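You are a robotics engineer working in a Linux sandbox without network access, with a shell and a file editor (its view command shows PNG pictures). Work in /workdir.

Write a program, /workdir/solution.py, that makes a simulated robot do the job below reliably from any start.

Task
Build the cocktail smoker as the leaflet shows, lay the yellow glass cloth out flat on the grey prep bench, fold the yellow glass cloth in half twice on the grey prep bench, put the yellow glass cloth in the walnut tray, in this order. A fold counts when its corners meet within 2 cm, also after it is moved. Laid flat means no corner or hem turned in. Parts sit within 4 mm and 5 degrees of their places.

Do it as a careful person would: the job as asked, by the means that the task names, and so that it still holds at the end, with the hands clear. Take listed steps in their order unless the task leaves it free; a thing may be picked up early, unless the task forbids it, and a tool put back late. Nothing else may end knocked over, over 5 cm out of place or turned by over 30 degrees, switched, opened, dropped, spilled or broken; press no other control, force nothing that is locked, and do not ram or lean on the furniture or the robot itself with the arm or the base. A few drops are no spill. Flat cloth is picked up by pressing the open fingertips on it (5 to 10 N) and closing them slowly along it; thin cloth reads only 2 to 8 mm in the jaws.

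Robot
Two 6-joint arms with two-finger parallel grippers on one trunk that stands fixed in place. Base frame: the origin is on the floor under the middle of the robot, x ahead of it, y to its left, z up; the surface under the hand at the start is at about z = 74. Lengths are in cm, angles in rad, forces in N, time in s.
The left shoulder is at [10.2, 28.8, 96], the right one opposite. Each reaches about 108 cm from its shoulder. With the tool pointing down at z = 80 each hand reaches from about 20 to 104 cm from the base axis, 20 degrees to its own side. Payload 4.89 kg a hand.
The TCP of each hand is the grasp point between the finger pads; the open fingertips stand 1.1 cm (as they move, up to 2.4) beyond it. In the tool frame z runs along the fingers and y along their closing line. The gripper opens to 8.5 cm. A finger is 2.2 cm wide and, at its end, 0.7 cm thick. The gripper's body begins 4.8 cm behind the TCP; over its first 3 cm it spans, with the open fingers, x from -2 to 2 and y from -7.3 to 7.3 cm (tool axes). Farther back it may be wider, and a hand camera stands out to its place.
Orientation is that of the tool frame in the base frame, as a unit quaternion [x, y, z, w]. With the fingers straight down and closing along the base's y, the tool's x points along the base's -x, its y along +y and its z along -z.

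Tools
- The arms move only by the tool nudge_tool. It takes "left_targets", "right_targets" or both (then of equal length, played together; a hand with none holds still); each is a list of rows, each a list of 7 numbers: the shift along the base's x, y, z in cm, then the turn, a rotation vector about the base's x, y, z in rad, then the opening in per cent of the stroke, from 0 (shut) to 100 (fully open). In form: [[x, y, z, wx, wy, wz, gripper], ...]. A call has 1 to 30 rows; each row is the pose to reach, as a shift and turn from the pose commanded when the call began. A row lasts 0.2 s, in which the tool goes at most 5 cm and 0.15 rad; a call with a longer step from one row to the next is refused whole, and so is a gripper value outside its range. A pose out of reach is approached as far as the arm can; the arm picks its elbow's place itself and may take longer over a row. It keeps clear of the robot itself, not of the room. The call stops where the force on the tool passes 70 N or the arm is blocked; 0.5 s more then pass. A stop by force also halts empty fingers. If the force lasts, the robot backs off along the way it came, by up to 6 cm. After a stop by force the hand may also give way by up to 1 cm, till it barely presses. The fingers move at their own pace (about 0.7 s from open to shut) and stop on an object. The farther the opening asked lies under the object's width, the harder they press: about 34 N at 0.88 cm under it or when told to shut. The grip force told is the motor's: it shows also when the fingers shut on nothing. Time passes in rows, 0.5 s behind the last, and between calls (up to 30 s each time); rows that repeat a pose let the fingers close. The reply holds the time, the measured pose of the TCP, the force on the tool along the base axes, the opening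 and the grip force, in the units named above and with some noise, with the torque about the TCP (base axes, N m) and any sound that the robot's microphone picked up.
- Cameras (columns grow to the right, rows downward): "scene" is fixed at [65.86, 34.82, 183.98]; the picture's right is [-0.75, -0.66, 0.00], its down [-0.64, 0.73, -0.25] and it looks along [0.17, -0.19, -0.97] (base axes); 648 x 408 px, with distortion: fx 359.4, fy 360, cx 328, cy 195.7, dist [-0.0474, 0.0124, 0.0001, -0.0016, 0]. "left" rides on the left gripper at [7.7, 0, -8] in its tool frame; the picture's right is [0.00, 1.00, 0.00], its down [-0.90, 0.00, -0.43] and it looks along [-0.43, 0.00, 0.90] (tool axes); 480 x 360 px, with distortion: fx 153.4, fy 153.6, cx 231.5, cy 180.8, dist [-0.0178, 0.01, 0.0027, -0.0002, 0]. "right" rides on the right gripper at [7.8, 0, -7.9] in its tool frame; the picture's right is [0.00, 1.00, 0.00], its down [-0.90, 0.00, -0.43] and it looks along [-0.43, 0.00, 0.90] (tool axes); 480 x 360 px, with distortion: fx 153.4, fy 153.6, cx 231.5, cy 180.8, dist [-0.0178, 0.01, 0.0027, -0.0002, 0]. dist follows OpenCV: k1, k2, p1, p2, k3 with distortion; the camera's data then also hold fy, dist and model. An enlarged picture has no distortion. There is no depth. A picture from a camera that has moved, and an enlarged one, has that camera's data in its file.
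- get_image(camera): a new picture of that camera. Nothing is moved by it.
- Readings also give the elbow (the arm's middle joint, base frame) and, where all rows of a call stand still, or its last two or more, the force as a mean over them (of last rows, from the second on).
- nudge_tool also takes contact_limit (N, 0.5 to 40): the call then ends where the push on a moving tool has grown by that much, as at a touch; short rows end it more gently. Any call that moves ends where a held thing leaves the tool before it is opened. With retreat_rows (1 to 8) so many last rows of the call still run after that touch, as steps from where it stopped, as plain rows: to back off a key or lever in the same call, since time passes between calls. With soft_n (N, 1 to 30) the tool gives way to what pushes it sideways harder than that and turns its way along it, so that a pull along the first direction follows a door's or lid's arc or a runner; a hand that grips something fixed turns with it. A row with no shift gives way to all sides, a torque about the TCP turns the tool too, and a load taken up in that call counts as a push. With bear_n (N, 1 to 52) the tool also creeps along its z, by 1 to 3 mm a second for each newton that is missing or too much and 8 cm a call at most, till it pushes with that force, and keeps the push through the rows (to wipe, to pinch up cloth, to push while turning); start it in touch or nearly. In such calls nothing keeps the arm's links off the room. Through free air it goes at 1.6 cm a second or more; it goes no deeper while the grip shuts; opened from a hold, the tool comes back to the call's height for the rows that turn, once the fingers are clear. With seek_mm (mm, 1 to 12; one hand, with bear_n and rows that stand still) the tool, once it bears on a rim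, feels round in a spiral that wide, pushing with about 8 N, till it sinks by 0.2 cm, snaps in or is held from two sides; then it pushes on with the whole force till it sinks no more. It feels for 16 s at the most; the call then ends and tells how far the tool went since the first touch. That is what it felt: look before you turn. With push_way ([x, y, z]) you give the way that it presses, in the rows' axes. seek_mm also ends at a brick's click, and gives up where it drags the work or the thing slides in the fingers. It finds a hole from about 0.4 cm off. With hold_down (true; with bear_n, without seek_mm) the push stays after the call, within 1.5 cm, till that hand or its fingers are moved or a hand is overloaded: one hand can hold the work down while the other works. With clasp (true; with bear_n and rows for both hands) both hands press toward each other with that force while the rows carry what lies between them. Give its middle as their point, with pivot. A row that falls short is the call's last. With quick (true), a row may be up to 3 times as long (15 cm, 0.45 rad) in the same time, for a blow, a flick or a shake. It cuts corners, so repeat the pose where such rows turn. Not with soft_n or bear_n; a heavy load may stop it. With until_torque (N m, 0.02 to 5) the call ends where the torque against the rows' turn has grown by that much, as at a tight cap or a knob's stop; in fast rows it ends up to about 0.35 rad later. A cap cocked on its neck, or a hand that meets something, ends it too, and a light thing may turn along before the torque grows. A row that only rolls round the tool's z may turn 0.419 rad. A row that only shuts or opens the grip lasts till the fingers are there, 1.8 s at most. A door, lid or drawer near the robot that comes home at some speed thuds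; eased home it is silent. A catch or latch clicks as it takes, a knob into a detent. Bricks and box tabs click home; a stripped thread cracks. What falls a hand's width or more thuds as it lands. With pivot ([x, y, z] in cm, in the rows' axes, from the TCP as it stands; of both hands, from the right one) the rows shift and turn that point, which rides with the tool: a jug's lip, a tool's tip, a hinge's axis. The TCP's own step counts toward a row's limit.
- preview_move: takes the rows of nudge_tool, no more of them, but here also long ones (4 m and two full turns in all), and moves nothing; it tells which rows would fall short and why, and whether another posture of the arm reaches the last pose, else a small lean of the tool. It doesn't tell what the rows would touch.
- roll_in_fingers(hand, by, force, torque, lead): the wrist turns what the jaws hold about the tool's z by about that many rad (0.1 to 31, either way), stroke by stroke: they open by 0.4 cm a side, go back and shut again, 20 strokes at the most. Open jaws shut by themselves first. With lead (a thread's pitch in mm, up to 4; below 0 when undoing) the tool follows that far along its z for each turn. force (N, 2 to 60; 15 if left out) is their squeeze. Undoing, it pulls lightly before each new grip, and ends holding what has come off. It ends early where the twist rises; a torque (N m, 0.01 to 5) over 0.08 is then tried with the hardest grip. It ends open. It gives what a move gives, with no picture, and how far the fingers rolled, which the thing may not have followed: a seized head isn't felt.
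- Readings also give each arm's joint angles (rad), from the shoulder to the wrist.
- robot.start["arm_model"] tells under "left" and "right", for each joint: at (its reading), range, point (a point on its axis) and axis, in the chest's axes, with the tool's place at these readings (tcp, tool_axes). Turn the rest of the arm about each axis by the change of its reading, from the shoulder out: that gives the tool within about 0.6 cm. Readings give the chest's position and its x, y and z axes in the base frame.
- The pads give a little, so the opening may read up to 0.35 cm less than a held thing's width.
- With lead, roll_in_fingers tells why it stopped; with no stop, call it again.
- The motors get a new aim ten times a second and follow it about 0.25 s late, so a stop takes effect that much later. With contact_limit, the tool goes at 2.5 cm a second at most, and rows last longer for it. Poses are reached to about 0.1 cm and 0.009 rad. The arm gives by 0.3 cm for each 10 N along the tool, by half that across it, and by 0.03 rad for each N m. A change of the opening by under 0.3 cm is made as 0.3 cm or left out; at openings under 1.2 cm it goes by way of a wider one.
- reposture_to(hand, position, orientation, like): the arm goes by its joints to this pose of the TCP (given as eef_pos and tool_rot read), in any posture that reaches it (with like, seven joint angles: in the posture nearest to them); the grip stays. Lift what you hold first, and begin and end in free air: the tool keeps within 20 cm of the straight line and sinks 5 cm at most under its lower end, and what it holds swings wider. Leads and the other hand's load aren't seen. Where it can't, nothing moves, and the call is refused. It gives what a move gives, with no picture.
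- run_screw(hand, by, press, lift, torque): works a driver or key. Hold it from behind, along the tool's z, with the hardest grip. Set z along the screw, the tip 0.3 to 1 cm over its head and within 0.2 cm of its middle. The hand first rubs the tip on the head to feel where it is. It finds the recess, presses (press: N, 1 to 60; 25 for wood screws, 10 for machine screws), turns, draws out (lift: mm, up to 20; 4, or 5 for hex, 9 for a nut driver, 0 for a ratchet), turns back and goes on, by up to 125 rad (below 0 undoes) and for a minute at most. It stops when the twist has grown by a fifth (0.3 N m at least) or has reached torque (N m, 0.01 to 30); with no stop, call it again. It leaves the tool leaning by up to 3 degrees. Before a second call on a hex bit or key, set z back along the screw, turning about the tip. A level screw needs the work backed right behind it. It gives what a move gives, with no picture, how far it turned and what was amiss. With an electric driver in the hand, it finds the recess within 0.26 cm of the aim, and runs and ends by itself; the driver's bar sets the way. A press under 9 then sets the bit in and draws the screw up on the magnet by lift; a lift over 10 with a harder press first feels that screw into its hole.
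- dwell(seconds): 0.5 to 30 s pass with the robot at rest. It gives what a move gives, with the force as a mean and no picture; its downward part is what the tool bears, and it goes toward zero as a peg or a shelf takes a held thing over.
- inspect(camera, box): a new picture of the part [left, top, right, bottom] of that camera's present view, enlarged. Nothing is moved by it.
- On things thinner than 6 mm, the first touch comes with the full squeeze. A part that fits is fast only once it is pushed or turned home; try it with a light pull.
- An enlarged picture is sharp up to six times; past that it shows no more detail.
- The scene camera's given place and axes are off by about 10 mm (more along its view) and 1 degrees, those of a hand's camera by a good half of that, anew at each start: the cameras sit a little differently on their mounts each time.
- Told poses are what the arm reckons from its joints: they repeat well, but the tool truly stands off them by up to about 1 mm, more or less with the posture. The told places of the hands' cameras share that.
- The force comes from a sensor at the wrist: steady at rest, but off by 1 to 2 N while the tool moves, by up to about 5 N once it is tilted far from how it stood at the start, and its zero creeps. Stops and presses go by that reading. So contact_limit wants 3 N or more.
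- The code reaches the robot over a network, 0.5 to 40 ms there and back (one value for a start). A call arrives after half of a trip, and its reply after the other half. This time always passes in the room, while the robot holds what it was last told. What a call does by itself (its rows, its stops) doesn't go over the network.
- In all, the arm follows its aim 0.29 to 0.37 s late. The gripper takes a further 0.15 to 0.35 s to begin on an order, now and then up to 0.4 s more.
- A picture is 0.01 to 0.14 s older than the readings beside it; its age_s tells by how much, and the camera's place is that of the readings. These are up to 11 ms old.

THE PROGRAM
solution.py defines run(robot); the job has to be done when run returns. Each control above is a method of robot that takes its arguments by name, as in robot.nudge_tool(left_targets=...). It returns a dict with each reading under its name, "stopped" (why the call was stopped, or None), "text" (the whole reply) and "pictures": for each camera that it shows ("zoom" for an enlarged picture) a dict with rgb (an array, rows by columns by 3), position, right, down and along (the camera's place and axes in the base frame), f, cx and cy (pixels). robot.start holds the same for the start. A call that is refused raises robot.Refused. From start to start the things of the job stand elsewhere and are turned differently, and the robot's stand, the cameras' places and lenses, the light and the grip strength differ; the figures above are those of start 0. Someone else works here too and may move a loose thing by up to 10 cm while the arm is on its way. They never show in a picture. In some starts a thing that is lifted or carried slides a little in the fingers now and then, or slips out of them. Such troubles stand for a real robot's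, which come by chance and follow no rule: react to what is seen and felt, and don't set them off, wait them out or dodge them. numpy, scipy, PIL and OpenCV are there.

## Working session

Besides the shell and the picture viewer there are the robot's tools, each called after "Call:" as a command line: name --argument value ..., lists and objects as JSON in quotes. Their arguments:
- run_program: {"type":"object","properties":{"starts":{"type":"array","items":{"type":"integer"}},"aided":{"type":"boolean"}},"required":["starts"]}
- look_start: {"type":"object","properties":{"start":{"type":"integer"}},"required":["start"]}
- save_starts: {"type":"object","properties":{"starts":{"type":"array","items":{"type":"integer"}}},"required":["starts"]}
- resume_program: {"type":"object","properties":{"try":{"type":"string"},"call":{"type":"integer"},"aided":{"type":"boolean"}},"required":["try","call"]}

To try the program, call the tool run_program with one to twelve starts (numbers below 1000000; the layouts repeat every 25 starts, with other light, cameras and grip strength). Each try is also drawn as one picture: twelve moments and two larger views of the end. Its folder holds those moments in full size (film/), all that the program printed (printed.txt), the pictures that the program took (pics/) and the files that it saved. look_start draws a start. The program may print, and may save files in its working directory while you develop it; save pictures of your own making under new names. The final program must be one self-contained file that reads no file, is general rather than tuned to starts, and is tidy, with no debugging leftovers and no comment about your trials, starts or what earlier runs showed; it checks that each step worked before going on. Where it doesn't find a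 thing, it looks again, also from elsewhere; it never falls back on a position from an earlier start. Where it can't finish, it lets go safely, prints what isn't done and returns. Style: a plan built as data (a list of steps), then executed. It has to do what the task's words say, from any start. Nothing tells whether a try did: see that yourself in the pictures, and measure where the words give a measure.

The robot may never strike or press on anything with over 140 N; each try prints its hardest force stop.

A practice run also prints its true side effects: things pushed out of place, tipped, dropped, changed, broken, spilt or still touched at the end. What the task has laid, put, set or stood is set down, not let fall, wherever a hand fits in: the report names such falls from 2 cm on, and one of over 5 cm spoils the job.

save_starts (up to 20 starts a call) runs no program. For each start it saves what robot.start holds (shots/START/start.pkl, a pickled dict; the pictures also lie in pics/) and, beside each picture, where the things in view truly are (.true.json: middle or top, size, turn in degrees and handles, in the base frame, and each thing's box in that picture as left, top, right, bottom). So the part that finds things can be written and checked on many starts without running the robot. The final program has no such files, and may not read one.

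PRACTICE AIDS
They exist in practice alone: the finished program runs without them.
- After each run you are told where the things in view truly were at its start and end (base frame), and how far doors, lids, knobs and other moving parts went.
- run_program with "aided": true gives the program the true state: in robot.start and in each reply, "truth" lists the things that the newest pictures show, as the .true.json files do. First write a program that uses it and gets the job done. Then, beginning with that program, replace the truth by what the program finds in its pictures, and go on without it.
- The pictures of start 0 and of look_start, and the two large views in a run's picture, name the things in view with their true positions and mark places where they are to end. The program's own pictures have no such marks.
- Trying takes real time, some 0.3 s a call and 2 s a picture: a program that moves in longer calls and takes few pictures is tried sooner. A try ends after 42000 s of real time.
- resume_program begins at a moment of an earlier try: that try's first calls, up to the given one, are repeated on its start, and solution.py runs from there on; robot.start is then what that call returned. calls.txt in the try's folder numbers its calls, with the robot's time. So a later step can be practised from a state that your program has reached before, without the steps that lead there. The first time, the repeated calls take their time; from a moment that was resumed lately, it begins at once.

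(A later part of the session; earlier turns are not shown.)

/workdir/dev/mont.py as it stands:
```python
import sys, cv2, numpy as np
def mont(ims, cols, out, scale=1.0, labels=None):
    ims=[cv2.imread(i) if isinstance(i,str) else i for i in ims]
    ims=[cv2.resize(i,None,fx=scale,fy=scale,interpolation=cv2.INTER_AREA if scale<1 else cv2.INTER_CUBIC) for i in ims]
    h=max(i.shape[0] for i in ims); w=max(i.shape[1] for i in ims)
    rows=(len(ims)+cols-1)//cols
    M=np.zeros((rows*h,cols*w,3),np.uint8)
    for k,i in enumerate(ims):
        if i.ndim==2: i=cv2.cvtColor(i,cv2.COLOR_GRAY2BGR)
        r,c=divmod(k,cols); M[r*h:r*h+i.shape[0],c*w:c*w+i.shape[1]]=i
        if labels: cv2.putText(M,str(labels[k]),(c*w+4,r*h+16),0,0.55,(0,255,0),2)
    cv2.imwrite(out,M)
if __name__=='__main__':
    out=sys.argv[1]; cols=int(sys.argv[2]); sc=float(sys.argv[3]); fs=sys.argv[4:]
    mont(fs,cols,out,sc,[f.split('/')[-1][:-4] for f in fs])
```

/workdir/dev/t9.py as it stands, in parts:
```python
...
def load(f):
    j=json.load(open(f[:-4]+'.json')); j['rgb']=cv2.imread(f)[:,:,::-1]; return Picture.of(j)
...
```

```bash
cd /workdir && cat src/g_cloth.py
```

```text
# ---------------------------------------------------------------- handling the cloth

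TIP = finger_length(0.5)
SIDE = {LEFT: 1, RIGHT: -1}
PARKED = {LEFT: Aim(vec(62, 42, 104)), RIGHT: Aim(vec(58, -36, 104))}
CORNER_PINCH = 4.4


class Slip(Exception):
    """The cloth isn't in a hand that should hold it."""


def touching(hand, tip, yaw, lean=(0.0, 0.0, 0.0), level_jaws=False):
    """The aim that has the shut fingertips at tip."""
    aim = Aim(tip, yaw, lean)
    return within_reach(hand, aim.moved(-TIP * aim.axes[:, 2]), TIP, 1.2, level_jaws)


def reaches(hand, tip, yaw=0.0, level_jaws=False):
    try:
        return norm(touching(hand, tip, yaw, level_jaws=level_jaws).lean) <= 0.7
    except Trouble:
        return False


@dataclass(frozen=True)
class Bar:
    """The line between the fingertips of both hands, with its bearing from the right hand to the left. The left and
    the right hand are each twisted against that bearing, splayed with the wrist outward and rolled with it ahead."""
    middle: np.ndarray
    bearing: float
    length: float
    twist: np.ndarray
    splay: np.ndarray
    roll: np.ndarray

    @property
    def ahead(self):
        return heading(self.bearing + np.pi / 2)

    def tip(self, hand):
        return self.middle + SIDE[hand] * self.length / 2 * heading(self.bearing)

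    def aims(self, level_jaws=False):
        return {hand: touching(hand, self.tip(hand), self.bearing + twist,
                               SIDE[hand] * splay * self.ahead - roll * heading(self.bearing), level_jaws)
                for hand, twist, splay, roll in zip(HANDS, self.twist, self.splay, self.roll)}

    def moved(self, shift):
        return replace(self, middle=self.middle + shift)

    def drawn_in(self):
        """The bar, brought as much nearer to the robot as the hands need."""
        for shift in np.arange(0, 20, 0.5):
            bar = self.moved(vec(-shift, 0, 0))
            if all(reaches(hand, bar.tip(hand)) for hand in HANDS):
                break
        return bar

    def toward(self, other, steps):
        """The bars on the way to another."""
        return [replace(other, **{key: (1 - share) * getattr(self, key) + share * getattr(other, key)
                                  for key in ("middle", "bearing", "length", "splay", "roll")})
                for share in np.arange(1, steps + 1) / steps]

    def laying(self, hang):
        """The bars that lead down to this one so that what hangs from them touches softly and trails behind."""
        return [self.moved(-behind * self.ahead + height * UP).drawn_in()
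                for behind, height in ((hang + 8, hang + 1.2), (hang - 2, hang - 2), (hang / 2 - 1, hang / 2 - 0.5), (0, 0.8))]


@dataclass(frozen=True)
class Fold:
    """A fold of a piece so long and wide, with its crease along one of these axes. Both hands pinch that middle
    line so far inside its ends, lift it till both halves hang, and lay it down with the crease that far ahead
    of the middle of the cloth's place."""
    size: np.ndarray
    axis: int
    opening: float
    insets: np.ndarray
    twist: np.ndarray
    splay: np.ndarray
    advance: float
    roll: float

    @property
    def result(self):
        return np.where(np.arange(2) == self.axis, self.size, self.size / 2)


class Cloth:
    """Lays the cloth flat, folds it and puts it away."""

    def __init__(self, arms):
        self.arms = arms
        self.edge = self.place = self.view = None

    # Seeing

    def park(self, hand):
        self.arms.travel(hand, PARKED[hand])

    def view_from(self, hand, x, y):
        """What the hand's camera sees from high above a place."""
        self.arms.grip[hand] = STROKE
        self.arms.travel(hand, within_reach(hand, Aim(vec(x, y, BENCH + 30))))
        return self.arms.zoom(hand, (70, 0, 400, 250)).mounted(self.arms.mount[hand])

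    def choose_place(self, slate):
        """Finds where there is room for the flat cloth, between the tray and the smoker."""
        y = self.look().box.middle[1]
        edge, low, high = TopView(self.arms.overview(LEFT)).free_strip(y)
        high = min(high, slate[1] - SLATE_RADIUS) if slate[1] > y else high
        spare = max(0, (high - low - CLOTH[1]) / 2 - 3.5)
        self.edge = edge
        self.place = Box(vec(edge + CLOTH[0] / 2 + 2.5, np.clip(10, *((low + high) / 2 + spare * vec(-1, 1))), BENCH), 0, CLOTH)
        trace("place", edge, low, high, self.place.middle)

    def look(self):
        """The cloth's outline, seen from above where it was last and else from elsewhere."""
        self.park(RIGHT)
        last = self.view.outline.box.middle[1] if self.view else 8
        for y in (np.clip(last, 2, 30), 25, 45):
            view = TopView(self.view_from(LEFT, self.place.middle[0] if self.place else 78, y))
            if view.outline:
                self.view = view
                show(view)
                return view.outline
        raise Trouble("the cloth wasn't found")

    # Gripping

    def hover(self, aims, opening):
        """Brings the hands, one after the other, over places on the bench."""
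        for hand, aim in aims.items():
            self.arms.grip[hand] = opening
            self.arms.travel(hand, within_reach(hand, aim.moved(6 * UP), TIP, spare=0.3))

    def pinch(self, aims, opening):
        """Presses the open fingertips on the cloth, shuts them along it and lifts it a little."""
        arms = self.arms
        self.hover(aims, opening)
        arms.follow([{hand: aim.moved((height + 1.1 * np.sin(norm(aim.lean))) * UP) for hand, aim in aims.items()}
                     for height in (1.5, 0.2)], pace=2.5)
        openings = [opening, *np.arange(opening, 1.2, -1.1), 1.2, 0]
        arms.press({hand: [arms.aim[hand]] * len(openings) for hand in aims}, FORCE, openings)
        trace("pinched", [arms.opening[hand] for hand in aims])
        self.carry([{hand: aim.moved(3 * UP) for hand, aim in aims.items()}])

    def holds(self, hand):
        return self.arms.grip[hand] == 0 and self.arms.opening[hand] > 0.1

    def carry(self, way, pace=2.0, **options):
        """Moves the hands, which hold the cloth, through bars or {hand: aim}."""
        way = [goal.aims() if isinstance(goal, Bar) else goal for goal in way]
        self.arms.follow(way, pace=pace, **options)
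        if not all(self.holds(hand) for hand in way[0]):
            raise Slip

    def unpinch(self, shifts, opening):
        """Opens the jaws while they bear on the bench and shift along it, which draws their pleat out."""
        openings = np.array([0, 0, *np.arange(1.2, opening, 1.1), opening])
        self.arms.press({hand: [self.arms.aim[hand].moved(share * shift) for share in openings / opening]
                         for hand, shift in shifts.items()}, 4, openings)
        self.let_go(shifts, opening)

    def let_go(self, hands, opening):
        arms = self.arms
        arms.jaws(opening, *hands)
        arms.follow([{hand: within_reach(hand, arms.aim[hand].moved(-3 * arms.aim[hand].axes[:, 2] + height * UP), TIP, 0.3)
                      for hand in hands} for height in (1, 8)], pace=2)
        for hand in sorted(hands, reverse=True):
            arms.move(hand, within_reach(hand, arms.aim[hand].raised_to(CLEAR_HEIGHT), TIP, 0.3))

    def put_down(self):
        """After a slip: clears the empty hands away and trails what is still held out on the bench."""
        arms = self.arms
        holder = next((hand for hand in HANDS if self.holds(hand)), None)
        for hand in HANDS:
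            if hand != holder:
                self.let_go([hand], 3)
                self.park(hand)
        if holder:
            end = self.place.middle + vec(-12, 0, 1)
            arms.move(holder, within_reach(holder, arms.aim[holder].raised_to(BENCH + 30), TIP, 0.3),
                      *(touching(holder, end + vec(ahead, 0, height), 0) for ahead, height in ((14, 40), (18, 24), (0, 0))), pace=3)
            self.let_go([holder], 3)

    # Laying flat

    def take_corner(self, hand, corners):
        """Pinches the first corner within reach, along the hem that leads from it to the other hand."""
        for corner in corners:
            hem, yaw = corner.inward - SIDE[hand] * np.pi / 4, wrap(corner.inward + SIDE[hand] * np.pi / 4)
            tip = at_height(corner.point + (CORNER_PINCH / 2 + 0.2) * heading(hem) + 1.5 * heading(yaw), BENCH)
            yaw = yaw if abs(yaw) < 2.3 else wrap(yaw, np.pi)
            if reaches(hand, tip, yaw, level_jaws=True):
                return self.pinch({hand: touching(hand, tip, yaw, level_jaws=True)}, CORNER_PINCH)
        raise Slip

    def spread(self):
        """Takes two corners, stretches the edge between them and lays the cloth down from it."""
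        arms, x, y = self.arms, self.edge + 15, self.place.middle[1] - 6
        self.park(LEFT)
        self.take_corner(RIGHT, self.view.corners)
        self.carry([{RIGHT: aim} for aim in (arms.aim[RIGHT].moved(5 * UP), Aim(vec(x, y - 13, BENCH + 33)),
                                             within_reach(RIGHT, Aim(vec(x + 7, y - 24, BENCH + 18), 0, vec(0.3, 0, 0))))], 3)
        held = arms.aim[RIGHT].tcp
        view = TopView(self.view_from(LEFT, x + 3, y + 8))
        show(view)
        corners = [c for c in view.corners if c.point[1] > held[1] + 13]
        self.take_corner(LEFT, sorted(corners, key=lambda c: c.flaw + 0.2 * abs(norm(c.point - held) - 35)))
        bar = Bar(vec(x, y, BENCH + 30), np.pi / 2, 17, np.full(2, -np.pi / 2), vec(0.3, 0.3), vec(0, 0))
        self.carry([bar], pace=3)
        self.carry([replace(bar, length=44)], pace=0.35, contact_limit=3.5)
        tips = [arms.aim[hand].point(TIP * UP) for hand in HANDS]
        bar = replace(bar, length=norm(tips[0] - tips[1]) - 1.5)
        trace("stretched", bar.length, arms.force[LEFT], arms.force[RIGHT])
        way = Bar(self.place.middle + vec(0, CLOTH[1] / 2 - 1.5, 0), 0, bar.length + 0.5, bar.twist, vec(0, 0), vec(0, -0.55)).laying(CLOTH[1] - 1.2)
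        self.carry([bar, *bar.toward(replace(way[0], length=bar.length), 10)], pace=2.5)
        self.carry(way[1:], pace=1.5)
        trace("laid")
        self.unpinch({hand: vec(2 * SIDE[hand], 0, 0) for hand in HANDS}, CORNER_PINCH + 1)

    def slide(self, point, shift):
        """Drags the cloth by a shut fingertip."""
        arms = self.arms
        ends = [at_height(point, BENCH), at_height(point + shift, BENCH)]
        hand = min(HANDS, key=lambda hand: max(norm(end - ARM_BASE[hand]) for end in ends))
        self.park(LEFT if hand == RIGHT else RIGHT)
        aim = touching(hand, ends[0], 0, max((touching(hand, end, 0).lean for end in ends), key=norm))
        self.hover({hand: aim}, 0)
        arms.move(hand, aim.moved(1.5 * UP))
        arms.feel(hand, aim.moved(-UP), 0.5, 3)
        way = [arms.aim[hand].moved(share * shift) for share in np.linspace(0, 1, 3 + int(norm(shift) / 0.8))]
        arms.press({hand: way}, 3, [0] * len(way))
        arms.move(hand, within_reach(hand, arms.aim[hand].moved(6 * UP), TIP, 0.3))

    def lay_flat(self):
        for _ in range(ATTEMPTS):
            outline = self.look()
            if outline.area < 0.85 * CLOTH.prod():
                try:
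                    self.spread()
                except Slip:
                    self.put_down()
                continue
            box = outline.box
            middle = np.clip(box.middle, self.place.middle - vec(1, 2, 0), self.place.middle + vec(2, 2, 0))
            goal = Box(middle, np.clip(box.bearing, -0.06, 0.06), CLOTH)
            outward = unit(QUADRANTS @ goal.axes)
            lacks = ((goal.corners - outline.tips) * outward).sum(1)
            trace("lacks", lacks)
            if lacks.max() < 1.0 and outline.area > 0.965 * CLOTH.prod():
                return True
            i = lacks.argmax()
            self.slide(outline.tips[i] - 1.6 * outward[i], level(goal.corners[i] - outline.tips[i]) + 0.6 * outward[i])
        raise Trouble("the cloth doesn't lie flat")

    # Folding

    def fold(self, fold):
        tips = self.view.outline.tips
        left, right = (tips[QUADRANTS[:, fold.axis] == SIDE[hand]].mean(0) for hand in HANDS)
        along = unit(left - right)
        left, right = left - fold.insets[0] * along, right + fold.insets[1] * along
        bar = Bar((left + right) / 2, bearing(along), norm(left - right), fold.twist, fold.splay, vec(0, 0))
        trace("bar", bar.tip(LEFT), bar.tip(RIGHT))
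        self.pinch(bar.aims(level_jaws=True), fold.opening)
        hang = fold.size[1 - fold.axis] / 2 - fold.opening / 3
        bar = replace(bar, length=bar.length * 1.008)
        lifted = bar.moved((hang + 4) * UP).drawn_in()
        self.carry([lifted])
        trace("lifted")
        end = replace(bar, bearing=fold.axis * np.pi / 2, middle=self.place.middle, roll=np.full(2, fold.roll))
        way = end.moved(fold.advance * end.ahead).laying(hang)
        self.carry(lifted.toward(way[0], 4))
        trace("turned")
        self.carry(way[1:], pace=1.5)
        trace("laid")
        self.let_go(HANDS, 2.0)
        self.look()
```

```bash
cd /workdir && cat dev/dbg.py dev/r4.py dev/r7.py dev/par.json dev/b.sh dev/sum.sh
```

```text
import time, traceback, pickle
np.set_printoptions(precision=2, suppress=True, linewidth=170)
class Spy:
    def __init__(s, robot):
        s.robot=robot; s.start=robot.start; s.Refused=robot.Refused; s.truth={}; s.t0=time.time(); s.time=0; s.n=0; s.last=None; s.see(robot.start)
        s.log=open('log.txt','w')
    def see(s,r):
        for x in r.get('truth') or []: s.truth[x['name']]=x
        s.time=r.get('time',s.time); s.last=r
        return r
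    def __getattr__(s,name):
        def f(**kw):
            r=s.see(getattr(s.robot,name)(**kw))
            if name not in('get_image','inspect','preview_move'): s.n+=1
            if r.get('stopped') and 'as much as was asked' not in r['stopped']: log('   STOP',r['stopped'][:150])
            if 'sound' in r or 'thud' in r.get('text',''): log('   SOUND',[l for l in r['text'].split('\n') if 'sound' in l or 'thud' in l])
            return r
        return f
SPY=None
def log(*a): print(f"[{SPY.time:4.0f} #{SPY.n}]",*a,file=SPY.log,flush=True)
TRUE={'glass':'small rocks glass','oak top':'oak smoker top','burner cup':'steel burner cup','lid':'dark smoker lid',"slate's ring":'serving slate'}
def note(tag,part,pose,*more):
    x=SPY.truth.get(TRUE[part.name]); m=pose.at(part.height/2)
    t=f" err {m-np.array(x['centre'])} tilt {x['tilt']}" if x and tag!='lowered' else ''
    log(f"{tag:8s}{part.name:12s} {m} t{np.degrees(pose.tilt):.0f} s{pose.support:.2f}{t}",*[np.round(v,2) for v in more])
FITS=(Fitting(GLASS,RING,0,5.72,5.0,1.2),Fitting(TOP,GLASS,6.7,4.2,3.2,0.95),Fitting(CUP,TOP,2.6,3.15,2.15,0.85),Fitting(LID,CUP,1.6,4.47,1.2,0.8))
def stack_errors():
    t=SPY.truth; b=np.array(t['serving slate']['centre'])
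    return ' '.join(f"{np.array(t[TRUE[f.part.name]]['centre'])-b}/{t[TRUE[f.part.name]]['tilt']}" for f in FITS)
import os
START=int(os.getcwd().split('start')[-1]); NPIC=[0]
def corners_true():
    c=SPY.truth['yellow glass cloth']; return np.array(c['own_corners']),c['lies_open']
def gaps():
    C,_=corners_true(); return [round(float(norm(C[i]-C[j])),1) for i,j in ((0,1),(2,3),(0,3),(1,2),(0,2),(1,3))]
def trace(tag,*a):
    if tag in('pinched','lifted','turned','laid','eased','packet'):
        SPY.get_image(camera='scene'); C,o=corners_true(); a=(*a,C.tolist(),o)
    log(tag,*[np.round(x,2) if isinstance(x,(float,np.ndarray)) else x for x in a])
def show(v):
    o=v.outline
    C,op=corners_true()
    if o is None: return log('no outline')
    log(f'look area {o.area:.0f} box {o.box.middle[:2]} {o.box.bearing:.2f} {o.box.size}',[(c.point[:2].round(1).tolist(),round(float(c.flaw),2)) for c in v.corners[:4]],'TRUE',C.tolist(),op,gaps())

FORCE=7; ATTEMPTS=4
def begin(robot):
    global SPY
    robot=SPY=Spy(robot)
    arms=Arms(robot); smoker=Smoker(arms); cloth=Cloth(arms); f=f'/workdir/dev/mount_{START}.pkl'
    if robot.start['time']>1 and os.path.exists(f):
        arms.mount[LEFT],cloth.edge,m=pickle.load(open(f,'rb')); cloth.place=Box(m,0,CLOTH); return cloth
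    arms.travel(RIGHT,PARKED[RIGHT])
    robot.get_image(camera='scene'); slate=vec(*SPY.truth['serving slate']['centre'])
    smoker.true_camera(Pose(at_height(slate,75.4),UP))
    cloth.choose_place(slate)
    try: pickle.dump((arms.mount[LEFT],cloth.edge,cloth.place.middle),open(f,'wb'))
    except Exception as e: log(e)
    return cloth
def F1(opening=4.7): return Fold(CLOTH,0,opening,vec(1.5,1.5),vec(0,0),vec(-.3,0),8,0)
def F2(opening=5.2,roll=0.7): return Fold(CLOTH/[1,2],1,opening,vec(2.0,3.2),vec(-np.pi,0),vec(.3,.3),15,roll)
def rel(pairs):
    C,_=corners_true(); return ' '.join(str(np.round(C[i]-C[j],1)) for i,j in pairs)
def links(hand,aim):
    sg=SIDE[hand]; B=ARM_BASE[hand]; z=aim.axes[:,2]
    W3=aim.tcp-24.2*z; w=W3-B
    u=heading(bearing(w)+sg*np.arcsin(13.3/norm(w[:2]))); s=-sg*np.cross(UP,u)
    a5=unit(np.cross(z,np.cross(UP,u))); W2=W3-10*a5; W1=W2-13.3*s
    d=W1-B; r=min(norm(d),81.69); al=np.arctan2(d[2],d@u)+np.arccos((42.5**2+r*r-39.2**2)/(2*42.5*r))
    E=B+42.5*(np.cos(al)*u+np.sin(al)*UP)
    P=aim.point
    return {'upper':(B+13.8*s,E+13.8*s,5.4),'elbow':(E+16*s,E,6.2),'fore':(E+.7*s,W1+.7*s,4.2),'w1':(W1-2*s,W2,4.2),'w2':(W2-3*a5,W3,4.2),
            'w3':(W3-3*z,aim.tcp-11*z,4.2),'grip':(P(vec(0,-4.5,-7)),P(vec(0,4.5,-7)),2.5),'cam':(P(vec(0,0,-9)),P(vec(7.7,0,-9)),2.8),'fing':(P(vec(0,0,-5)),P(vec(0,0,1)),1.4)}
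T=np.linspace(0,1,25)[:,None]
def gap(aims):
    L,R=(links(h,aims[h]) for h in HANDS)
    return min((round(float(norm((a+T*(b-a))[:,None]-(c+T*(d-c))).min()-r-q),1),k,m) for k,(a,b,r) in L.items() for m,(c,d,q) in R.items())
def stackgap(aims,xy):
    out=[]
    for h in aims:
        for k,(a,b,r) in links(h,aims[h]).items():
            p=a+T*(b-a); out.append((round(float((distance_to_cylinder(p,Pose(vec(*xy,74),UP),4.8,14.4)-r).min()),1),h,k))
    return min(out)

_play=Arms.play
def play(self,rows,**o):
    n=max(map(len,rows.values())); g=[];k=[]
    sl=SPY.truth.get('serving slate')
    for i in list(range(0,n,2))+[n-1]:
        a={h:rows[h][i][0] if h in rows else self.aim[h] for h in HANDS}
        g.append(gap(a))
        if sl and CHECK[0]: k.append(stackgap(a,sl['centre'][:2]))
    if min(g)[0]<3.5: log('   ARMGAP',min(g))
    if k and min(k)[0]<3: log('   STACKGAP',min(k))
    return _play(self,rows,**o)
Arms.play=play
CHECK=[0]
import json
def end_of(outline,out):
    side=np.cross(UP,out)
    a,b=(outline.rim[(outline.rim@(out+s*side)).argmax()] for s in (1,-1))
    near=outline.rim[(np.abs((outline.rim-(a+b)/2)@side)<4)&((outline.rim-(a+b)/2)@out>-2)]
    m=(a+b)/2; m=m+out*np.median((near-m)@out)
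    return m,bearing(np.cross(a-b,UP)),norm(a-b)
def pitched(hand,tip,pitch,b=0.0):
    return touching(hand,tip,b-SIDE[hand]*np.pi/2,-pitch*heading(b+np.pi/2))
def over_edge(cloth,P):
    for k in range(3):
        o=cloth.view.outline; out=-o.box.axes[0]; hem,b,w=end_of(o,out); log('end',hem,b,w)
        need=hem[0]-(cloth.edge-P.get('over',2.7))
        if need<0.7: return hem,out
        cloth.slide(hem-5.5*out,out*(need+0.2)); cloth.look(); print('slid',rel([(3,0),(2,1)]))
def take(cloth,H,hem,out,P):
    arms=cloth.arms; b=bearing(-out); tip=hem-out*(cloth.edge-0.2-hem[0])+0.3*UP
    aim=pitched(H,tip,P.get('pitch',1.2),b)
    cloth.park(LEFT if H==RIGHT else RIGHT)
    arms.grip[H]=6
    arms.travel(H,pitched(H,tip+vec(-3,0,22),0.3,b))
    arms.move(H,aim.moved(vec(-4.5,0,8)),aim.moved(vec(-4.5,0,0.5)),pace=3)
    arms.move(H,aim,pace=1.5)
    arms.jaws(0,H); log('joints',SPY.last[f'{H}_joint angles'],arms.aim[H].tcp-aim.tcp,arms.force[H]); trace('pinched')
    return tip,norm(level(tip-hem))
def sfold(cloth,P):
    arms=cloth.arms; H=LEFT
    hem,out=over_edge(cloth,P); tip,depth=take(cloth,H,hem,out,P)
    F=39.4-depth; e=cloth.edge; y=cloth.place.middle[1]; pt=P.get('pitch',1.2)
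    at=lambda x,z,p=0:{H:pitched(H,vec(e+x,y,BENCH+z),p)}
    cloth.carry([{H:arms.aim[H].moved(3*UP)},at(5,13,0.6),at(14,26),at(20,F+2)],pace=3); trace('lifted')
    apex=P.get('apex',17.5)
    cloth.carry([at(-2,F+2),at(-2,F-4),at(14,F-10),at(P.get('far',27),apex)],pace=2.5); trace('turned')
    v=TopView(arms.close_up(H,vec(e+3,y,BENCH),14))
    hem2,b2,w2=end_of(v.outline,vec(-1,0,0)); log('end2',hem2,b2,w2)
    out2=unit(level(hem2-vec(e+27,y,0))); b=bearing(-out2)
    end=hem2-(depth+P.get('short',0))*out2
    top=end-(19.6-depth)*out2
    cloth.carry([{H:pitched(H,p,q,b)} for p,q in ((top+apex*UP,0),((top+end)/2+(apex/2+P.get('arc',2))*UP,0.6),(end+P.get('zend',1.5)*UP,pt))],pace=1.5); trace('laid')
    arms.jaws(1.4,H); aim=arms.aim[H]
    arms.move(H,aim.moved(-4.5*aim.axes[:,2]),pace=1.5)
    arms.move(H,pitched(H,end+vec(-5,0,22),0.3,b)); trace('eased')
def run(robot):
    global FORCE,trace
    P=json.load(open('/workdir/dev/par.json'))
    try:
        cloth=begin(robot); arms=cloth.arms; FORCE=P.get('force',7)
        cloth.view=TopView(arms.zoom(LEFT,(70,0,400,250)).mounted(arms.mount[LEFT])); show(cloth.view)
        t0=trace
        def trace(tag,*a):
            t0(tag,*a)
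            if tag in P.get('pics',[]): arms.zoom(LEFT,(110,60,350,280))
            if tag in('pinched','lifted','turned','laid'): print(tag,arms.opening[LEFT],rel([(3,0),(2,1)]),corners_true()[0][:2].tolist())
        sfold(cloth,P)
        if P.get('pics'): cloth.look()
        print(P,rel([(1,0),(2,0),(3,0)]),gaps())
    except Exception as e: print('TROUBLE',repr(e)); log(traceback.format_exc())
{"pics":["lifted","laid"]}
#!/bin/bash
cat /workdir/src/[a-x]*.py /workdir/dev/dbg.py "$@" > /workdir/solution.py; python3 -m py_compile /workdir/solution.py
#!/bin/bash
for r in /workdir/runs/$1_*; do echo "== ${r##*/}"; grep -E "GAP|STOP|SOUND|lacks|stretched|FLAT|FOLD|Error|PACK|TRAY|CHECK" $r/log.txt | sed 's/^\[ *\([0-9]*\) #[0-9]*\] */\1 /' | cut -c1-110 | tr '\n' ';' ; echo; done
```

```bash
cd /workdir && cat runs/040_start17/log.txt | cut -c1-330; cat runs/040_start17/printed.txt; ls runs/040_start17/pics runs/040_start17/film; cat src/e_smoker.py
```

```text
[ 195 #0] look area 545 box [79.79  6.23] -0.04 [40.47 14.48] [([59.9, 14.1], 1.24), ([59.3, 0.4], 1.43), ([99.1, -1.0], 1.59), ([100.5, 12.7], 3.08)] TRUE [[99.1, -0.9, 74.3], [59.3, 0.5, 74.3], [59.9, 0.5, 74.1], [99.2, 0.0, 74.3]] 0.5 [39.8, 39.3, 0.9, 0.6, 39.2, 39.9]
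[ 195 #0] end [59.69  7.23 74.  ] 3.097327260642211 13.445263437070697
[ 212 #8] look area 538 box [74.39  6.5 ] -0.03 [40.1  14.34] [([93.5, -0.7], 1.47), ([55.3, 14.1], 2.33), ([94.8, 13.0], 2.98), ([54.5, 0.4], 3.49)] TRUE [[93.5, -0.7, 74.3], [54.1, 0.7, 72.9], [54.6, 0.7, 72.9], [93.6, 0.2, 74.3]] 0.5 [39.4, 39.0, 0.9, 0.5, 39.0, 39.5]
[ 212 #8] end [54.55  7.26 74.  ] 3.09917959846655 13.142017482240751
[ 226 #13] joints [0.6, 1.133, 0.0, 2.061, 4.334, 2.094, -1.346] [0.07 0.02 0.  ] [-3.42 -1.8   0.7 ]
[ 226 #13] pinched [[93.5, -0.7, 74.3], [54.0, 1.1, 73.4], [54.5, 1.0, 73.3], [93.6, 0.2, 74.3]] 0.5
[ 230 #14] lifted [[80.7, -0.1, 76.6], [74.9, 1.0, 114.2], [73.0, 2.5, 113.2], [79.3, 0.6, 76.9]] 0.06
[ 236 #15] turned [[59.6, -1.6, 74.1], [83.6, 0.2, 93.9], [79.7, 2.7, 91.6], [59.7, -1.0, 74.3]] 0.33
[ 236 #15] end2 [58.9   5.27 74.  ] -3.0535107976802935 13.410569063028625
[ 242 #16] laid [[59.6, -1.6, 74.1], [59.2, -1.2, 74.7], [60.5, 1.5, 74.4], [59.5, -1.1, 74.2]] 0.26
[ 247 #19] eased [[59.2, -1.6, 74.1], [58.9, -1.7, 74.9], [59.8, 1.0, 74.4], [59.1, -1.2, 74.2]] 0.26
[ 254 #21] look area 283 box [67.48  5.33] 0.05 [20.32 14.72] [([77.2, 13.2], 1.23), ([77.9, -1.6], 1.51), ([58.6, -2.0], 2.6), ([57.2, 10.6], 5.66)] TRUE [[59.2, -1.6, 74.1], [58.9, -1.7, 74.9], [59.8, 1.0, 74.4], [59.1, -1.2, 74.2]] 0.26 [0.9, 2.3, 0.4, 2.9, 2.7, 0.9]
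slid [0.1 0.9 0. ] [0.5 0.  0. ]
pinched 1.08 [0.1 0.9 0. ] [ 0.5 -0.1 -0.1] [[93.5, -0.7, 74.3], [54.0, 1.1, 73.4]]
lifted 0.29 [-1.4  0.7  0.3] [-1.9  1.5 -1. ] [[80.7, -0.1, 76.6], [74.9, 1.0, 114.2]]
turned 0.29 [0.1 0.6 0.2] [-3.9  2.5 -2.3] [[59.6, -1.6, 74.1], [83.6, 0.2, 93.9]]
laid 0.29 [-0.1  0.5  0.1] [ 1.3  2.7 -0.4] [[59.6, -1.6, 74.1], [59.2, -1.2, 74.8]]
{'pics': ['lifted', 'laid']} [-0.3 -0.1  0.8] [0.6 2.6 0.3] [-0.1  0.4  0.1] [0.9, 2.3, 0.4, 2.9, 2.7, 0.9]
runs/040_start17/film:
00_195s.png
01_206s.png
02_206s.png
03_219s.png
04_226s.png
05_230s.png
06_230s.png
07_236s.png
08_242s.png
09_247s.png
10_247s.png
11_254s.png

runs/040_start17/pics:
118_zoom.json
118_zoom.png
119_left.json
119_left.png
120_right.json
120_right.png
121_zoom.json
121_zoom.png
131_zoom.json
131_zoom.png
138_scene.json
138_scene.png
140_scene.json
140_scene.png
141_zoom.json
141_zoom.png
143_scene.json
143_scene.png
144_zoom.json
144_zoom.png
146_scene.json
146_scene.png
147_zoom.json
147_zoom.png
151_scene.json
151_scene.png
154_zoom.json
154_zoom.png

# ---------------------------------------------------------------- building the smoker

@dataclass(frozen=True)
class Fitting:
    """How a part goes onto its base: its foot's height over the base's foot when seated, the width
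    and height at which the jaws hold it, and how far the fingertips pass that place."""
    part: Part
    base: Part
    seat: float
    width: float
    grip_height: float
    depth: float


SLATE_RADIUS, SLATE_THICKNESS = 8.5, 1.4
OVERVIEWS = (Aim(vec(82, 34, 105)), Aim(vec(84, 54, 105)), Aim(vec(82, 22, 104), 1.2), Aim(vec(82, 56, 104), -1.2))
RING_VIEWS = ((24, 0, 0.1, -0.2, 0), (20, -1.5, 0.35, 0.05, 0.25), (20, 1.5, 0.35, 0.05, -0.25),
              (20, 0, 0.7, 0.17, 0), (30, 0, 0, 0, 0))


def hand_shape(opening):
    """The hand as balls (x, y, z, radius) in the tool frame."""
    half, tip = opening / 2, finger_length(opening)
    finger = [(x, half + 0.35, z, 0.4) for x in (-0.8, 0, 0.8) for z in (tip - 0.4, tip - 1.6)]
    finger += [(0, half + 1.0, -2, 1.3), (0, half + 1.6, -4.2, 1.6), (0, 5.3, -6.5, 2.2), (0, 1.8, -6.8, 2.2)]
    body = [(0, 0, -11, 4.5), (0, 0, -17, 5), (4.5, 0, -9.5, 2.5), (7.7, 0, -9, 2.8)]
    return np.array(finger + [(x, -y, z, r) for x, y, z, r in finger] + body)


def distance_to_cylinder(points, pose, radius, height):
    z = (points - pose.foot) @ pose.axis
    r = norm(points - pose.foot - z[:, None] * pose.axis)
    return np.hypot((r - radius).clip(0), (np.abs(z - height / 2) - height / 2).clip(0))


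class Smoker:
    """Stacks the smoker's parts on the slate with the left hand."""

    def __init__(self, arms):
        self.arms = arms
        self.poses = {}

    # Seeing

    def overviews(self, aims):
        pictures = []
        for aim in aims:
            self.arms.travel(LEFT, aim)
            pictures.append(self.arms.overview(LEFT))
        return pictures

    def survey(self):
        """Finds the slate, trues the camera's mount on its ring and notes where the other parts are."""
        for aims in (OVERVIEWS[:2], OVERVIEWS[2:], OVERVIEWS[:2]):
            pictures = self.overviews(aims)
            if any(self.true_camera(ring) for ring in search(RING, pictures)[:2]):
                pictures = [picture.mounted(self.arms.mount[LEFT]) for picture in pictures]
                for part in (GLASS, TOP, CUP, LID):
                    for pose in search(part, pictures)[:1]:
                        self.poses[part] = pose
                return
        raise Trouble("the slate wasn't found")

    def true_camera(self, ring):
        pictures, rings = [], []
        point = at_height(ring.foot, BENCH + SLATE_THICKNESS + RING.height)
        for view in RING_VIEWS:
            self.arms.travel(LEFT, self.arms.viewpoint(LEFT, point, *view), BENCH + 13)
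            pictures.append(self.arms.close_up(LEFT, point, 6))
            rings += search(RING, pictures[-1:])[:1]
            if len(rings) < len(pictures) or rings[-1].support < RING.proof:
                return False
        error, ring, disagreement = mount_error(pictures, rings)
        if disagreement < 0.12:
            self.arms.mount[LEFT], self.poses[RING] = error, ring
        return disagreement < 0.12

    def floor_under(self, pose):
        """The height below which a part with this pose is hidden by the parts that it sits in."""
        return max([0] + [other.at(part.height)[2] - 0.3 for part, other in self.poses.items()
                          if norm(level(other.foot - pose.foot)) < 1.5 and other.foot[2] < pose.foot[2] - 1])

    def examine(self, part, guess):
        """The part's pose from two close views of where it is thought to be, or None if it isn't there."""
        middle = guess.at(part.height / 2)
        pictures = []
        for side in (0.7, -0.7) if self.arms.aim[LEFT].yaw > 0 else (-0.7, 0.7):
            aim = self.arms.viewpoint(LEFT, middle, 23 + part.height / 2, side, 0.35, 0.05)
            self.arms.travel(LEFT, within_reach(LEFT, aim.raised_to(self.clear_height())), self.clear_height())
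            pictures.append(self.arms.close_up(LEFT, middle, part.radius + part.height / 4 + 1.5))
        axes = [guess.axis] + (attitudes(part) if part is not RING else [])
        floor = self.floor_under(guess)
        pose = best_fit(part, pictures, [Pose(middle - axis * part.height / 2, axis) for axis in axes], floor)
        if pose.tilt < 0.07:
            upright = Pose(pose.at(part.height / 2) - UP * part.height / 2, UP)
            pose = fit(part, pictures, upright, FINE[1:], False, floor)
        note("examine", part, pose)
        return pose if pose.support > part.proof else None

    def locate(self, part):
        """Looks where the part was last, then over the whole bench, then over it from elsewhere."""
        for aims in ((), OVERVIEWS[:2], OVERVIEWS[2:], OVERVIEWS[:2]):
            guesses = search(part, self.overviews(aims))[:3] if aims else [self.poses[part]] if part in self.poses else []
            for guess in guesses:
                pose = self.examine(part, guess)
                if pose:
                    self.poses[part] = pose
                    return pose
            self.poses.pop(part, None)
        raise Trouble(f"the {part.name} wasn't found")

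    def stays(self, part):
        """Whether one more picture from where the hand stands shows the part where it was."""
        known = self.poses[part]
        picture = self.arms.close_up(LEFT, known.at(part.height / 2), part.radius + part.height / 4 + 1)
        seen = fit(part, [picture], known, (0.2, *FINE), False, self.floor_under(known))
        note("stays", part, seen)
        return seen.support > 0.75 * part.proof and norm(level(seen.foot - known.foot)) < 0.25

    # Planning

    def clear_height(self):
        """The TCP's height at which the hand, with what it holds, passes over all the parts."""
        tops = [max(pose.at(part.height)[2], BENCH + 8.5) for part, pose in self.poses.items()]
        return max(tops + [BENCH + 8.5]) + (4.5 if self.arms.opening[LEFT] > 8 else 9)

    def clearance(self, aim, opening, part):
        """The gap between the hand and the other parts, the bench, and whatever stands behind the parts."""
        shape = hand_shape(opening)
        points = aim.point(shape[:, :3])
        gaps = [distance_to_cylinder(points, pose, other.radius, other.height)
                for other, pose in self.poses.items() if other is not part]
        slate = Pose(self.poses[RING].at(-SLATE_THICKNESS), UP)
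        gaps += [distance_to_cylinder(points, slate, SLATE_RADIUS, SLATE_THICKNESS) + 0.8,
                 points[:, 2] - BENCH + 0.8, max(100, self.poses[part].foot[0] + 7) - points[:, 0]]
        return (np.array(gaps) - shape[:, 3]).min()

    def plan_grasp(self, fitting, pose):
        """The aim that holds the part across its axis, as nearly along it as reach and neighbours allow."""
        opening = min(STROKE, fitting.width + 2)
        across = unit(np.cross(pose.axis, heading(bearing(pose.axis) + 1e-3) if pose.tilt < 0.5 else UP))
        choices = []
        for spin in np.arange(24) * np.pi / 12:
            closing = turn(spin * pose.axis) @ across
            for skew in np.arange(-10, 11) * 0.14:
                fingers = turn(skew * closing) @ -pose.axis
                tcp = pose.at(fitting.grip_height) + (fitting.depth - finger_length(fitting.width)) * fingers
                aim = Aim.of(tcp, np.column_stack([np.cross(closing, fingers), closing, fingers]))
                if abs(aim.yaw) > 2.4 or norm(aim.lean) > 0.7 or abs(closing[2]) > 0.15:
                    continue
                if min(spare_reach(LEFT, aim), spare_reach(LEFT, aim.moved(-5 * fingers))) < 0.5:
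                    continue
                gap = self.clearance(aim, opening, fitting.part)
                cost = 3 * abs(skew) + 1.5 * norm(aim.lean) + 8 * norm(aim.lean) ** 3 + 0.3 * abs(aim.yaw)
                if gap > 0:
                    choices.append((cost + 4 * abs(closing[2]) + 2 * max(0, 1.5 - gap) ** 2, aim))
        if not choices:
            raise Trouble(f"the {fitting.part.name} lies where the hand can't take it")
        return min(choices, key=lambda choice: choice[0])[1], opening

    def seat_of(self, fitting):
        return self.poses[fitting.base].at(fitting.seat)

    def plan_placing(self, fitting, held):
        """The aim that seats the part upright; held is its pose in the tool frame."""
        now = self.arms.aim[LEFT]
        upright = turn(swing(now.axes @ held.axis, UP)) @ now.axes
        choices = []
        for spin in np.arange(-12, 12) * np.pi / 12:
            axes = turn(spin * UP) @ upright
            aim = Aim.of(self.seat_of(fitting) - axes @ held.foot, axes)
            if abs(aim.yaw) < 2.6 and spare_reach(LEFT, aim.moved(5 * UP)) > 2:
                choices.append((0.2 * abs(aim.yaw - now.yaw) + 0.25 * abs(aim.yaw) - 3 * axes[0, 2], aim))
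        if not choices:
            raise Trouble(f"the {fitting.part.name} can't be turned upright over its place")
        return min(choices, key=lambda choice: choice[0])[1]

    # Handling

    def holds(self, fitting):
        return abs(self.arms.opening[LEFT] - fitting.width) < 0.45

    def let_go(self, opening):
        """Opens the jaws and draws the fingers back from between the parts."""
        arms = self.arms
        arms.jaws(opening, LEFT)
        away = unit(UP - arms.aim[LEFT].axes[:, 2])
        arms.move(LEFT, within_reach(LEFT, arms.aim[LEFT].moved(6 * away), spare=0.2), pace=2)
        arms.jaws(STROKE, LEFT)

    def pick(self, fitting, pose):
        """Takes the part; gives its pose in the tool frame, or None if it wasn't got."""
        arms, part = self.arms, fitting.part
        aim, opening = self.plan_grasp(fitting, pose)
        back = -aim.axes[:, 2]
        arms.travel(LEFT, aim.moved(5 * back), self.clear_height())
        arms.jaws(opening, LEFT)
        if self.stays(part) and arms.feel(LEFT, aim, 0.5) < 0.8 and self.stays(part):
            if norm(aim.tcp - arms.aim[LEFT].tcp) > 0.25:
                arms.move(LEFT, arms.aim[LEFT].moved(0.3 * back))
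            arms.jaws(0, LEFT)
            note("grip", part, pose)
            if self.holds(fitting):
                aim = arms.aim[LEFT]
                foot, axis = (pose.foot - aim.tcp) @ aim.axes, pose.axis @ aim.axes
                return Pose(foot * [1, 0, 1], unit(axis * [1, 0, 1]))
        self.let_go(opening)
        return None

    def place(self, fitting, held):
        """Carries the part to its base and lowers it till it bears there. Ends early if it slips out."""
        arms, part, base = self.arms, fitting.part, fitting.base
        mouth = base.height - fitting.seat
        others = [pose.at(other.height)[2] for other, pose in self.poses.items() if other is not part]
        height = max(others) + 2 + norm(held.foot)
        arms.move(LEFT, arms.aim[LEFT].moved(1.5 * UP), pace=0.8, rest=0)
        for attempt in range(4):
            aim = self.plan_placing(fitting, held)
            if self.holds(fitting):
                arms.travel(LEFT, aim.moved((mouth + 2.5) * UP + 7 * heading(aim.yaw)), height, pace=3)
            if not self.holds(fitting):
                return
            if norm(aim.lean) < 0.5 and not self.stays(base):
                self.locate(base)
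                continue
            note("hold", part, Pose(arms.aim[LEFT].point(held.foot), arms.aim[LEFT].axes @ held.axis))
            arms.move(LEFT, aim.moved((mouth + 2.5) * UP), aim.moved((mouth + 1.2) * UP), pace=2, rest=2)
            if not self.holds(fitting):
                return
            arms.move(LEFT, aim.moved((mouth + 0.8) * UP), rest=2)
            short = arms.feel(LEFT, aim.moved(-0.4 * UP), 0.2) - 0.4
            note("lowered", part, held, short)
            if short < 0.6 * mouth or attempt == 3:
                break
            arms.move(LEFT, aim.moved((mouth + 2.5) * UP), pace=1)
        self.poses[part] = Pose(self.seat_of(fitting), UP)
        self.let_go(fitting.width + 1.6)

    def is_seated(self, fitting, pose):
        offset = pose.foot - self.seat_of(fitting)
        return norm(offset[:2]) < 0.35 and abs(offset[2]) < 0.3 and pose.tilt < 0.07

    def add(self, fitting):
        """Puts a part on its base, and again till it is seen to sit there."""
        for _ in range(7):
            pose = self.locate(fitting.part)
            if self.is_seated(fitting, pose):
                return
            held = self.pick(fitting, pose)
            if held:
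                self.place(fitting, held)
                self.arms.jaws(STROKE, LEFT)
        raise Trouble(f"the {fitting.part.name} doesn't sit on the {fitting.base.name}")
```

```bash
cd /workdir && R=runs/040_start17; python3 dev/mont.py view/a.png 2 1.0 $R/pics/141_zoom.png $R/pics/144_zoom.png $R/pics/147_zoom.png $R/pics/154_zoom.png && python3 -c "
from PIL import Image; print(Image.open('/workdir/view/a.png').size)"
```

```text
(960, 716)
```

View /workdir/view/a.png

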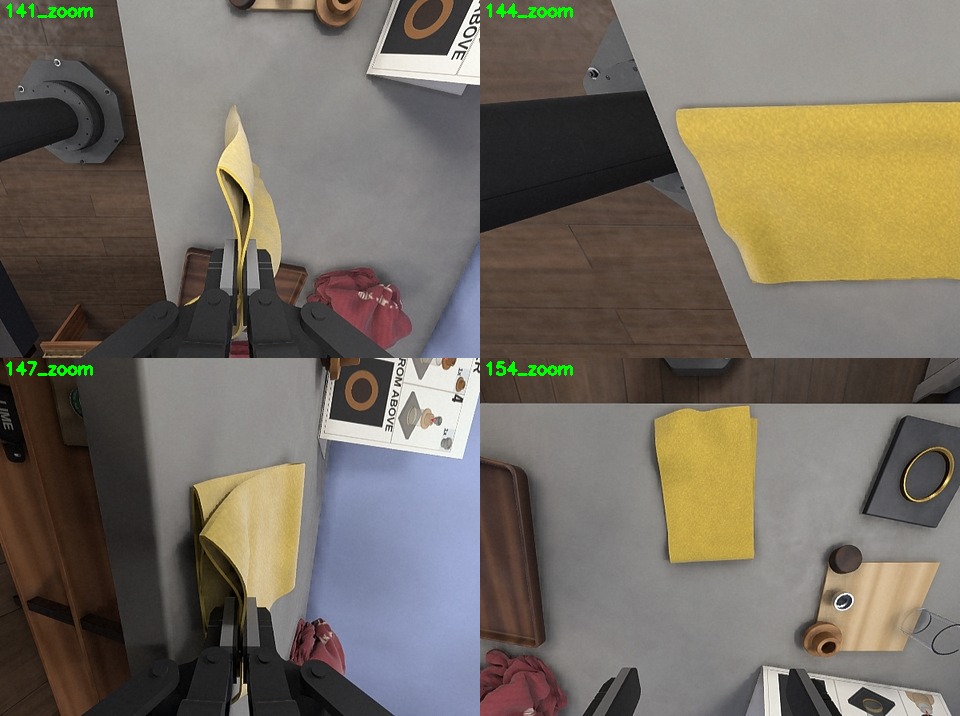

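```bash
cd /workdir && cat dev/caps.py | head -30; python3 - <<'E'
import pickle
s=pickle.load(open('/workdir/shots/0/start.pkl','rb'))
m=s['arm_model']
for h in ('left','right'):
    print(h, {k:v for k,v in m[h].items() if k!='joints'} if isinstance(m[h],dict) else m[h])
    if isinstance(m[h],dict):
        for j in m[h].get('joints',[]): print('  ',j)
E
```

```text
import glob
for f in sorted(glob.glob('/workdir/src/[a-x]*.py')): exec(open(f).read())
np.set_printoptions(precision=1,suppress=True,linewidth=160)
def links(hand,aim):
    sg=SIDE[hand]; B=ARM_BASE[hand]; z=aim.axes[:,2]
    W3=aim.tcp-24.2*z; w=W3-B
    u=heading(bearing(w)+sg*np.arcsin(13.3/norm(w[:2]))); s=-sg*np.cross(UP,u)
    a5=unit(np.cross(z,np.cross(UP,u))); W2=W3-10*a5; W1=W2-13.3*s
    d=W1-B; r=min(norm(d),81.69); al=np.arctan2(d[2],d@u)+np.arccos((42.5**2+r*r-39.2**2)/(2*42.5*r))
    E=B+42.5*(np.cos(al)*u+np.sin(al)*UP)
    P=aim.point
    return {'upper':(B+13.8*s,E+13.8*s,5.4),'elbow':(E+16*s,E,6.2),'fore':(E+.7*s,W1+.7*s,4.2),'w1':(W1-2*s,W2,4.2),'w2':(W2-3*a5,W3,4.2),
            'w3':(W3-3*z,aim.tcp-11*z,4.2),'grip':(P(vec(0,-4.5,-7)),P(vec(0,4.5,-7)),2.5),'cam':(P(vec(0,0,-9)),P(vec(7.7,0,-9)),2.8),'fing':(P(vec(0,0,-5)),P(vec(0,0,1)),1.4)}
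T=np.linspace(0,1,25)[:,None]
def gap(aims):
    L,R=(links(h,aims[h]) for h in HANDS)
    return min((round(float(norm((a+T*(b-a))[:,None]-(c+T*(d-c))).min()-r-q),1),k,m) for k,(a,b,r) in L.items() for m,(c,d,q) in R.items())
def stackgap(aims,xy):
    out=[]
    for h in aims:
        for k,(a,b,r) in links(h,aims[h]).items():
            p=a+T*(b-a); out.append((round(float((distance_to_cylinder(p,Pose(vec(*xy,74),UP),4.8,14.4)-r).min()),1),h,k))
    return min(out)
left {'at': [-0.30456, 0.08203, 0.0, 1.72892, 1.80886, 1.57272, -0.30665], 'range': [[-2.96706, 2.96706], [-1.65806, 1.95477], [0.0, 0.0], [0.03491, 2.86234], [-1.15192, 4.76475], [-2.96706, 2.96706], [-3.05433, 3.05433]], 'point': [[6.0, 42.0, 0.0], [10.14, 28.84, 0.0], [10.14, 28.84, 0.0], [9.53, 42.38, 42.36], [45.86, 53.8, 33.03], [49.66, 41.68, 33.03], [59.18, 44.69, 23.01]], 'axis': [[0.0, 0.0, -1.0], [-0.2999, 0.954, 0.0], [0.0, 0.0, 0.0], [-0.2999, 0.954, 0.0], [0.2999, -0.954, 0.0], [0.954, 0.2999, -0.0021], [0.0026, -0.0012, 1.0]], 'slides': [False, False, False, False, False, False, False], 'tcp': [59.14, 44.71, 8.81], 'tool_axes': [[-1.0, 0.002, 0.0026], [0.002, 1.0, 0.0012], [-0.0026, 0.0012, -1.0]]}
right {'at': [0.26756, 0.4222, 0.0, 1.39801, 1.81933, 1.57062, 0.26686], 'range': [[-2.96706, 2.96706], [-1.65806, 1.95477], [0.0, 0.0], [0.03491, 2.86234], [-1.15192, 4.76475], [-2.96706, 2.96706], [-3.05433, 3.05433]], 'point': [[6.0, -42.0, 0.0], [2.35, -28.69, 0.0], [2.35, -28.69, 0.0], [22.61, -36.72, 38.77], [59.25, -26.68, 29.09], [55.89, -14.43, 29.09], [65.53, -11.79, 19.08]], 'axis': [[0.0, 0.0, 1.0], [-0.2643, 0.9644, 0.0], [0.0, 0.0, 0.0], [-0.2643, 0.9644, 0.0], [0.2643, -0.9644, 0.0], [-0.9644, -0.2643, 0.001], [-0.001, -0.0001, -1.0]], 'slides': [False, False, False, False, False, False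, False], 'tcp': [65.51, -11.79, 4.87], 'tool_axes': [[-1.0, -0.0006, 0.001], [-0.0006, 1.0, -0.0001], [-0.001, -0.0001, -1.0]]}
```

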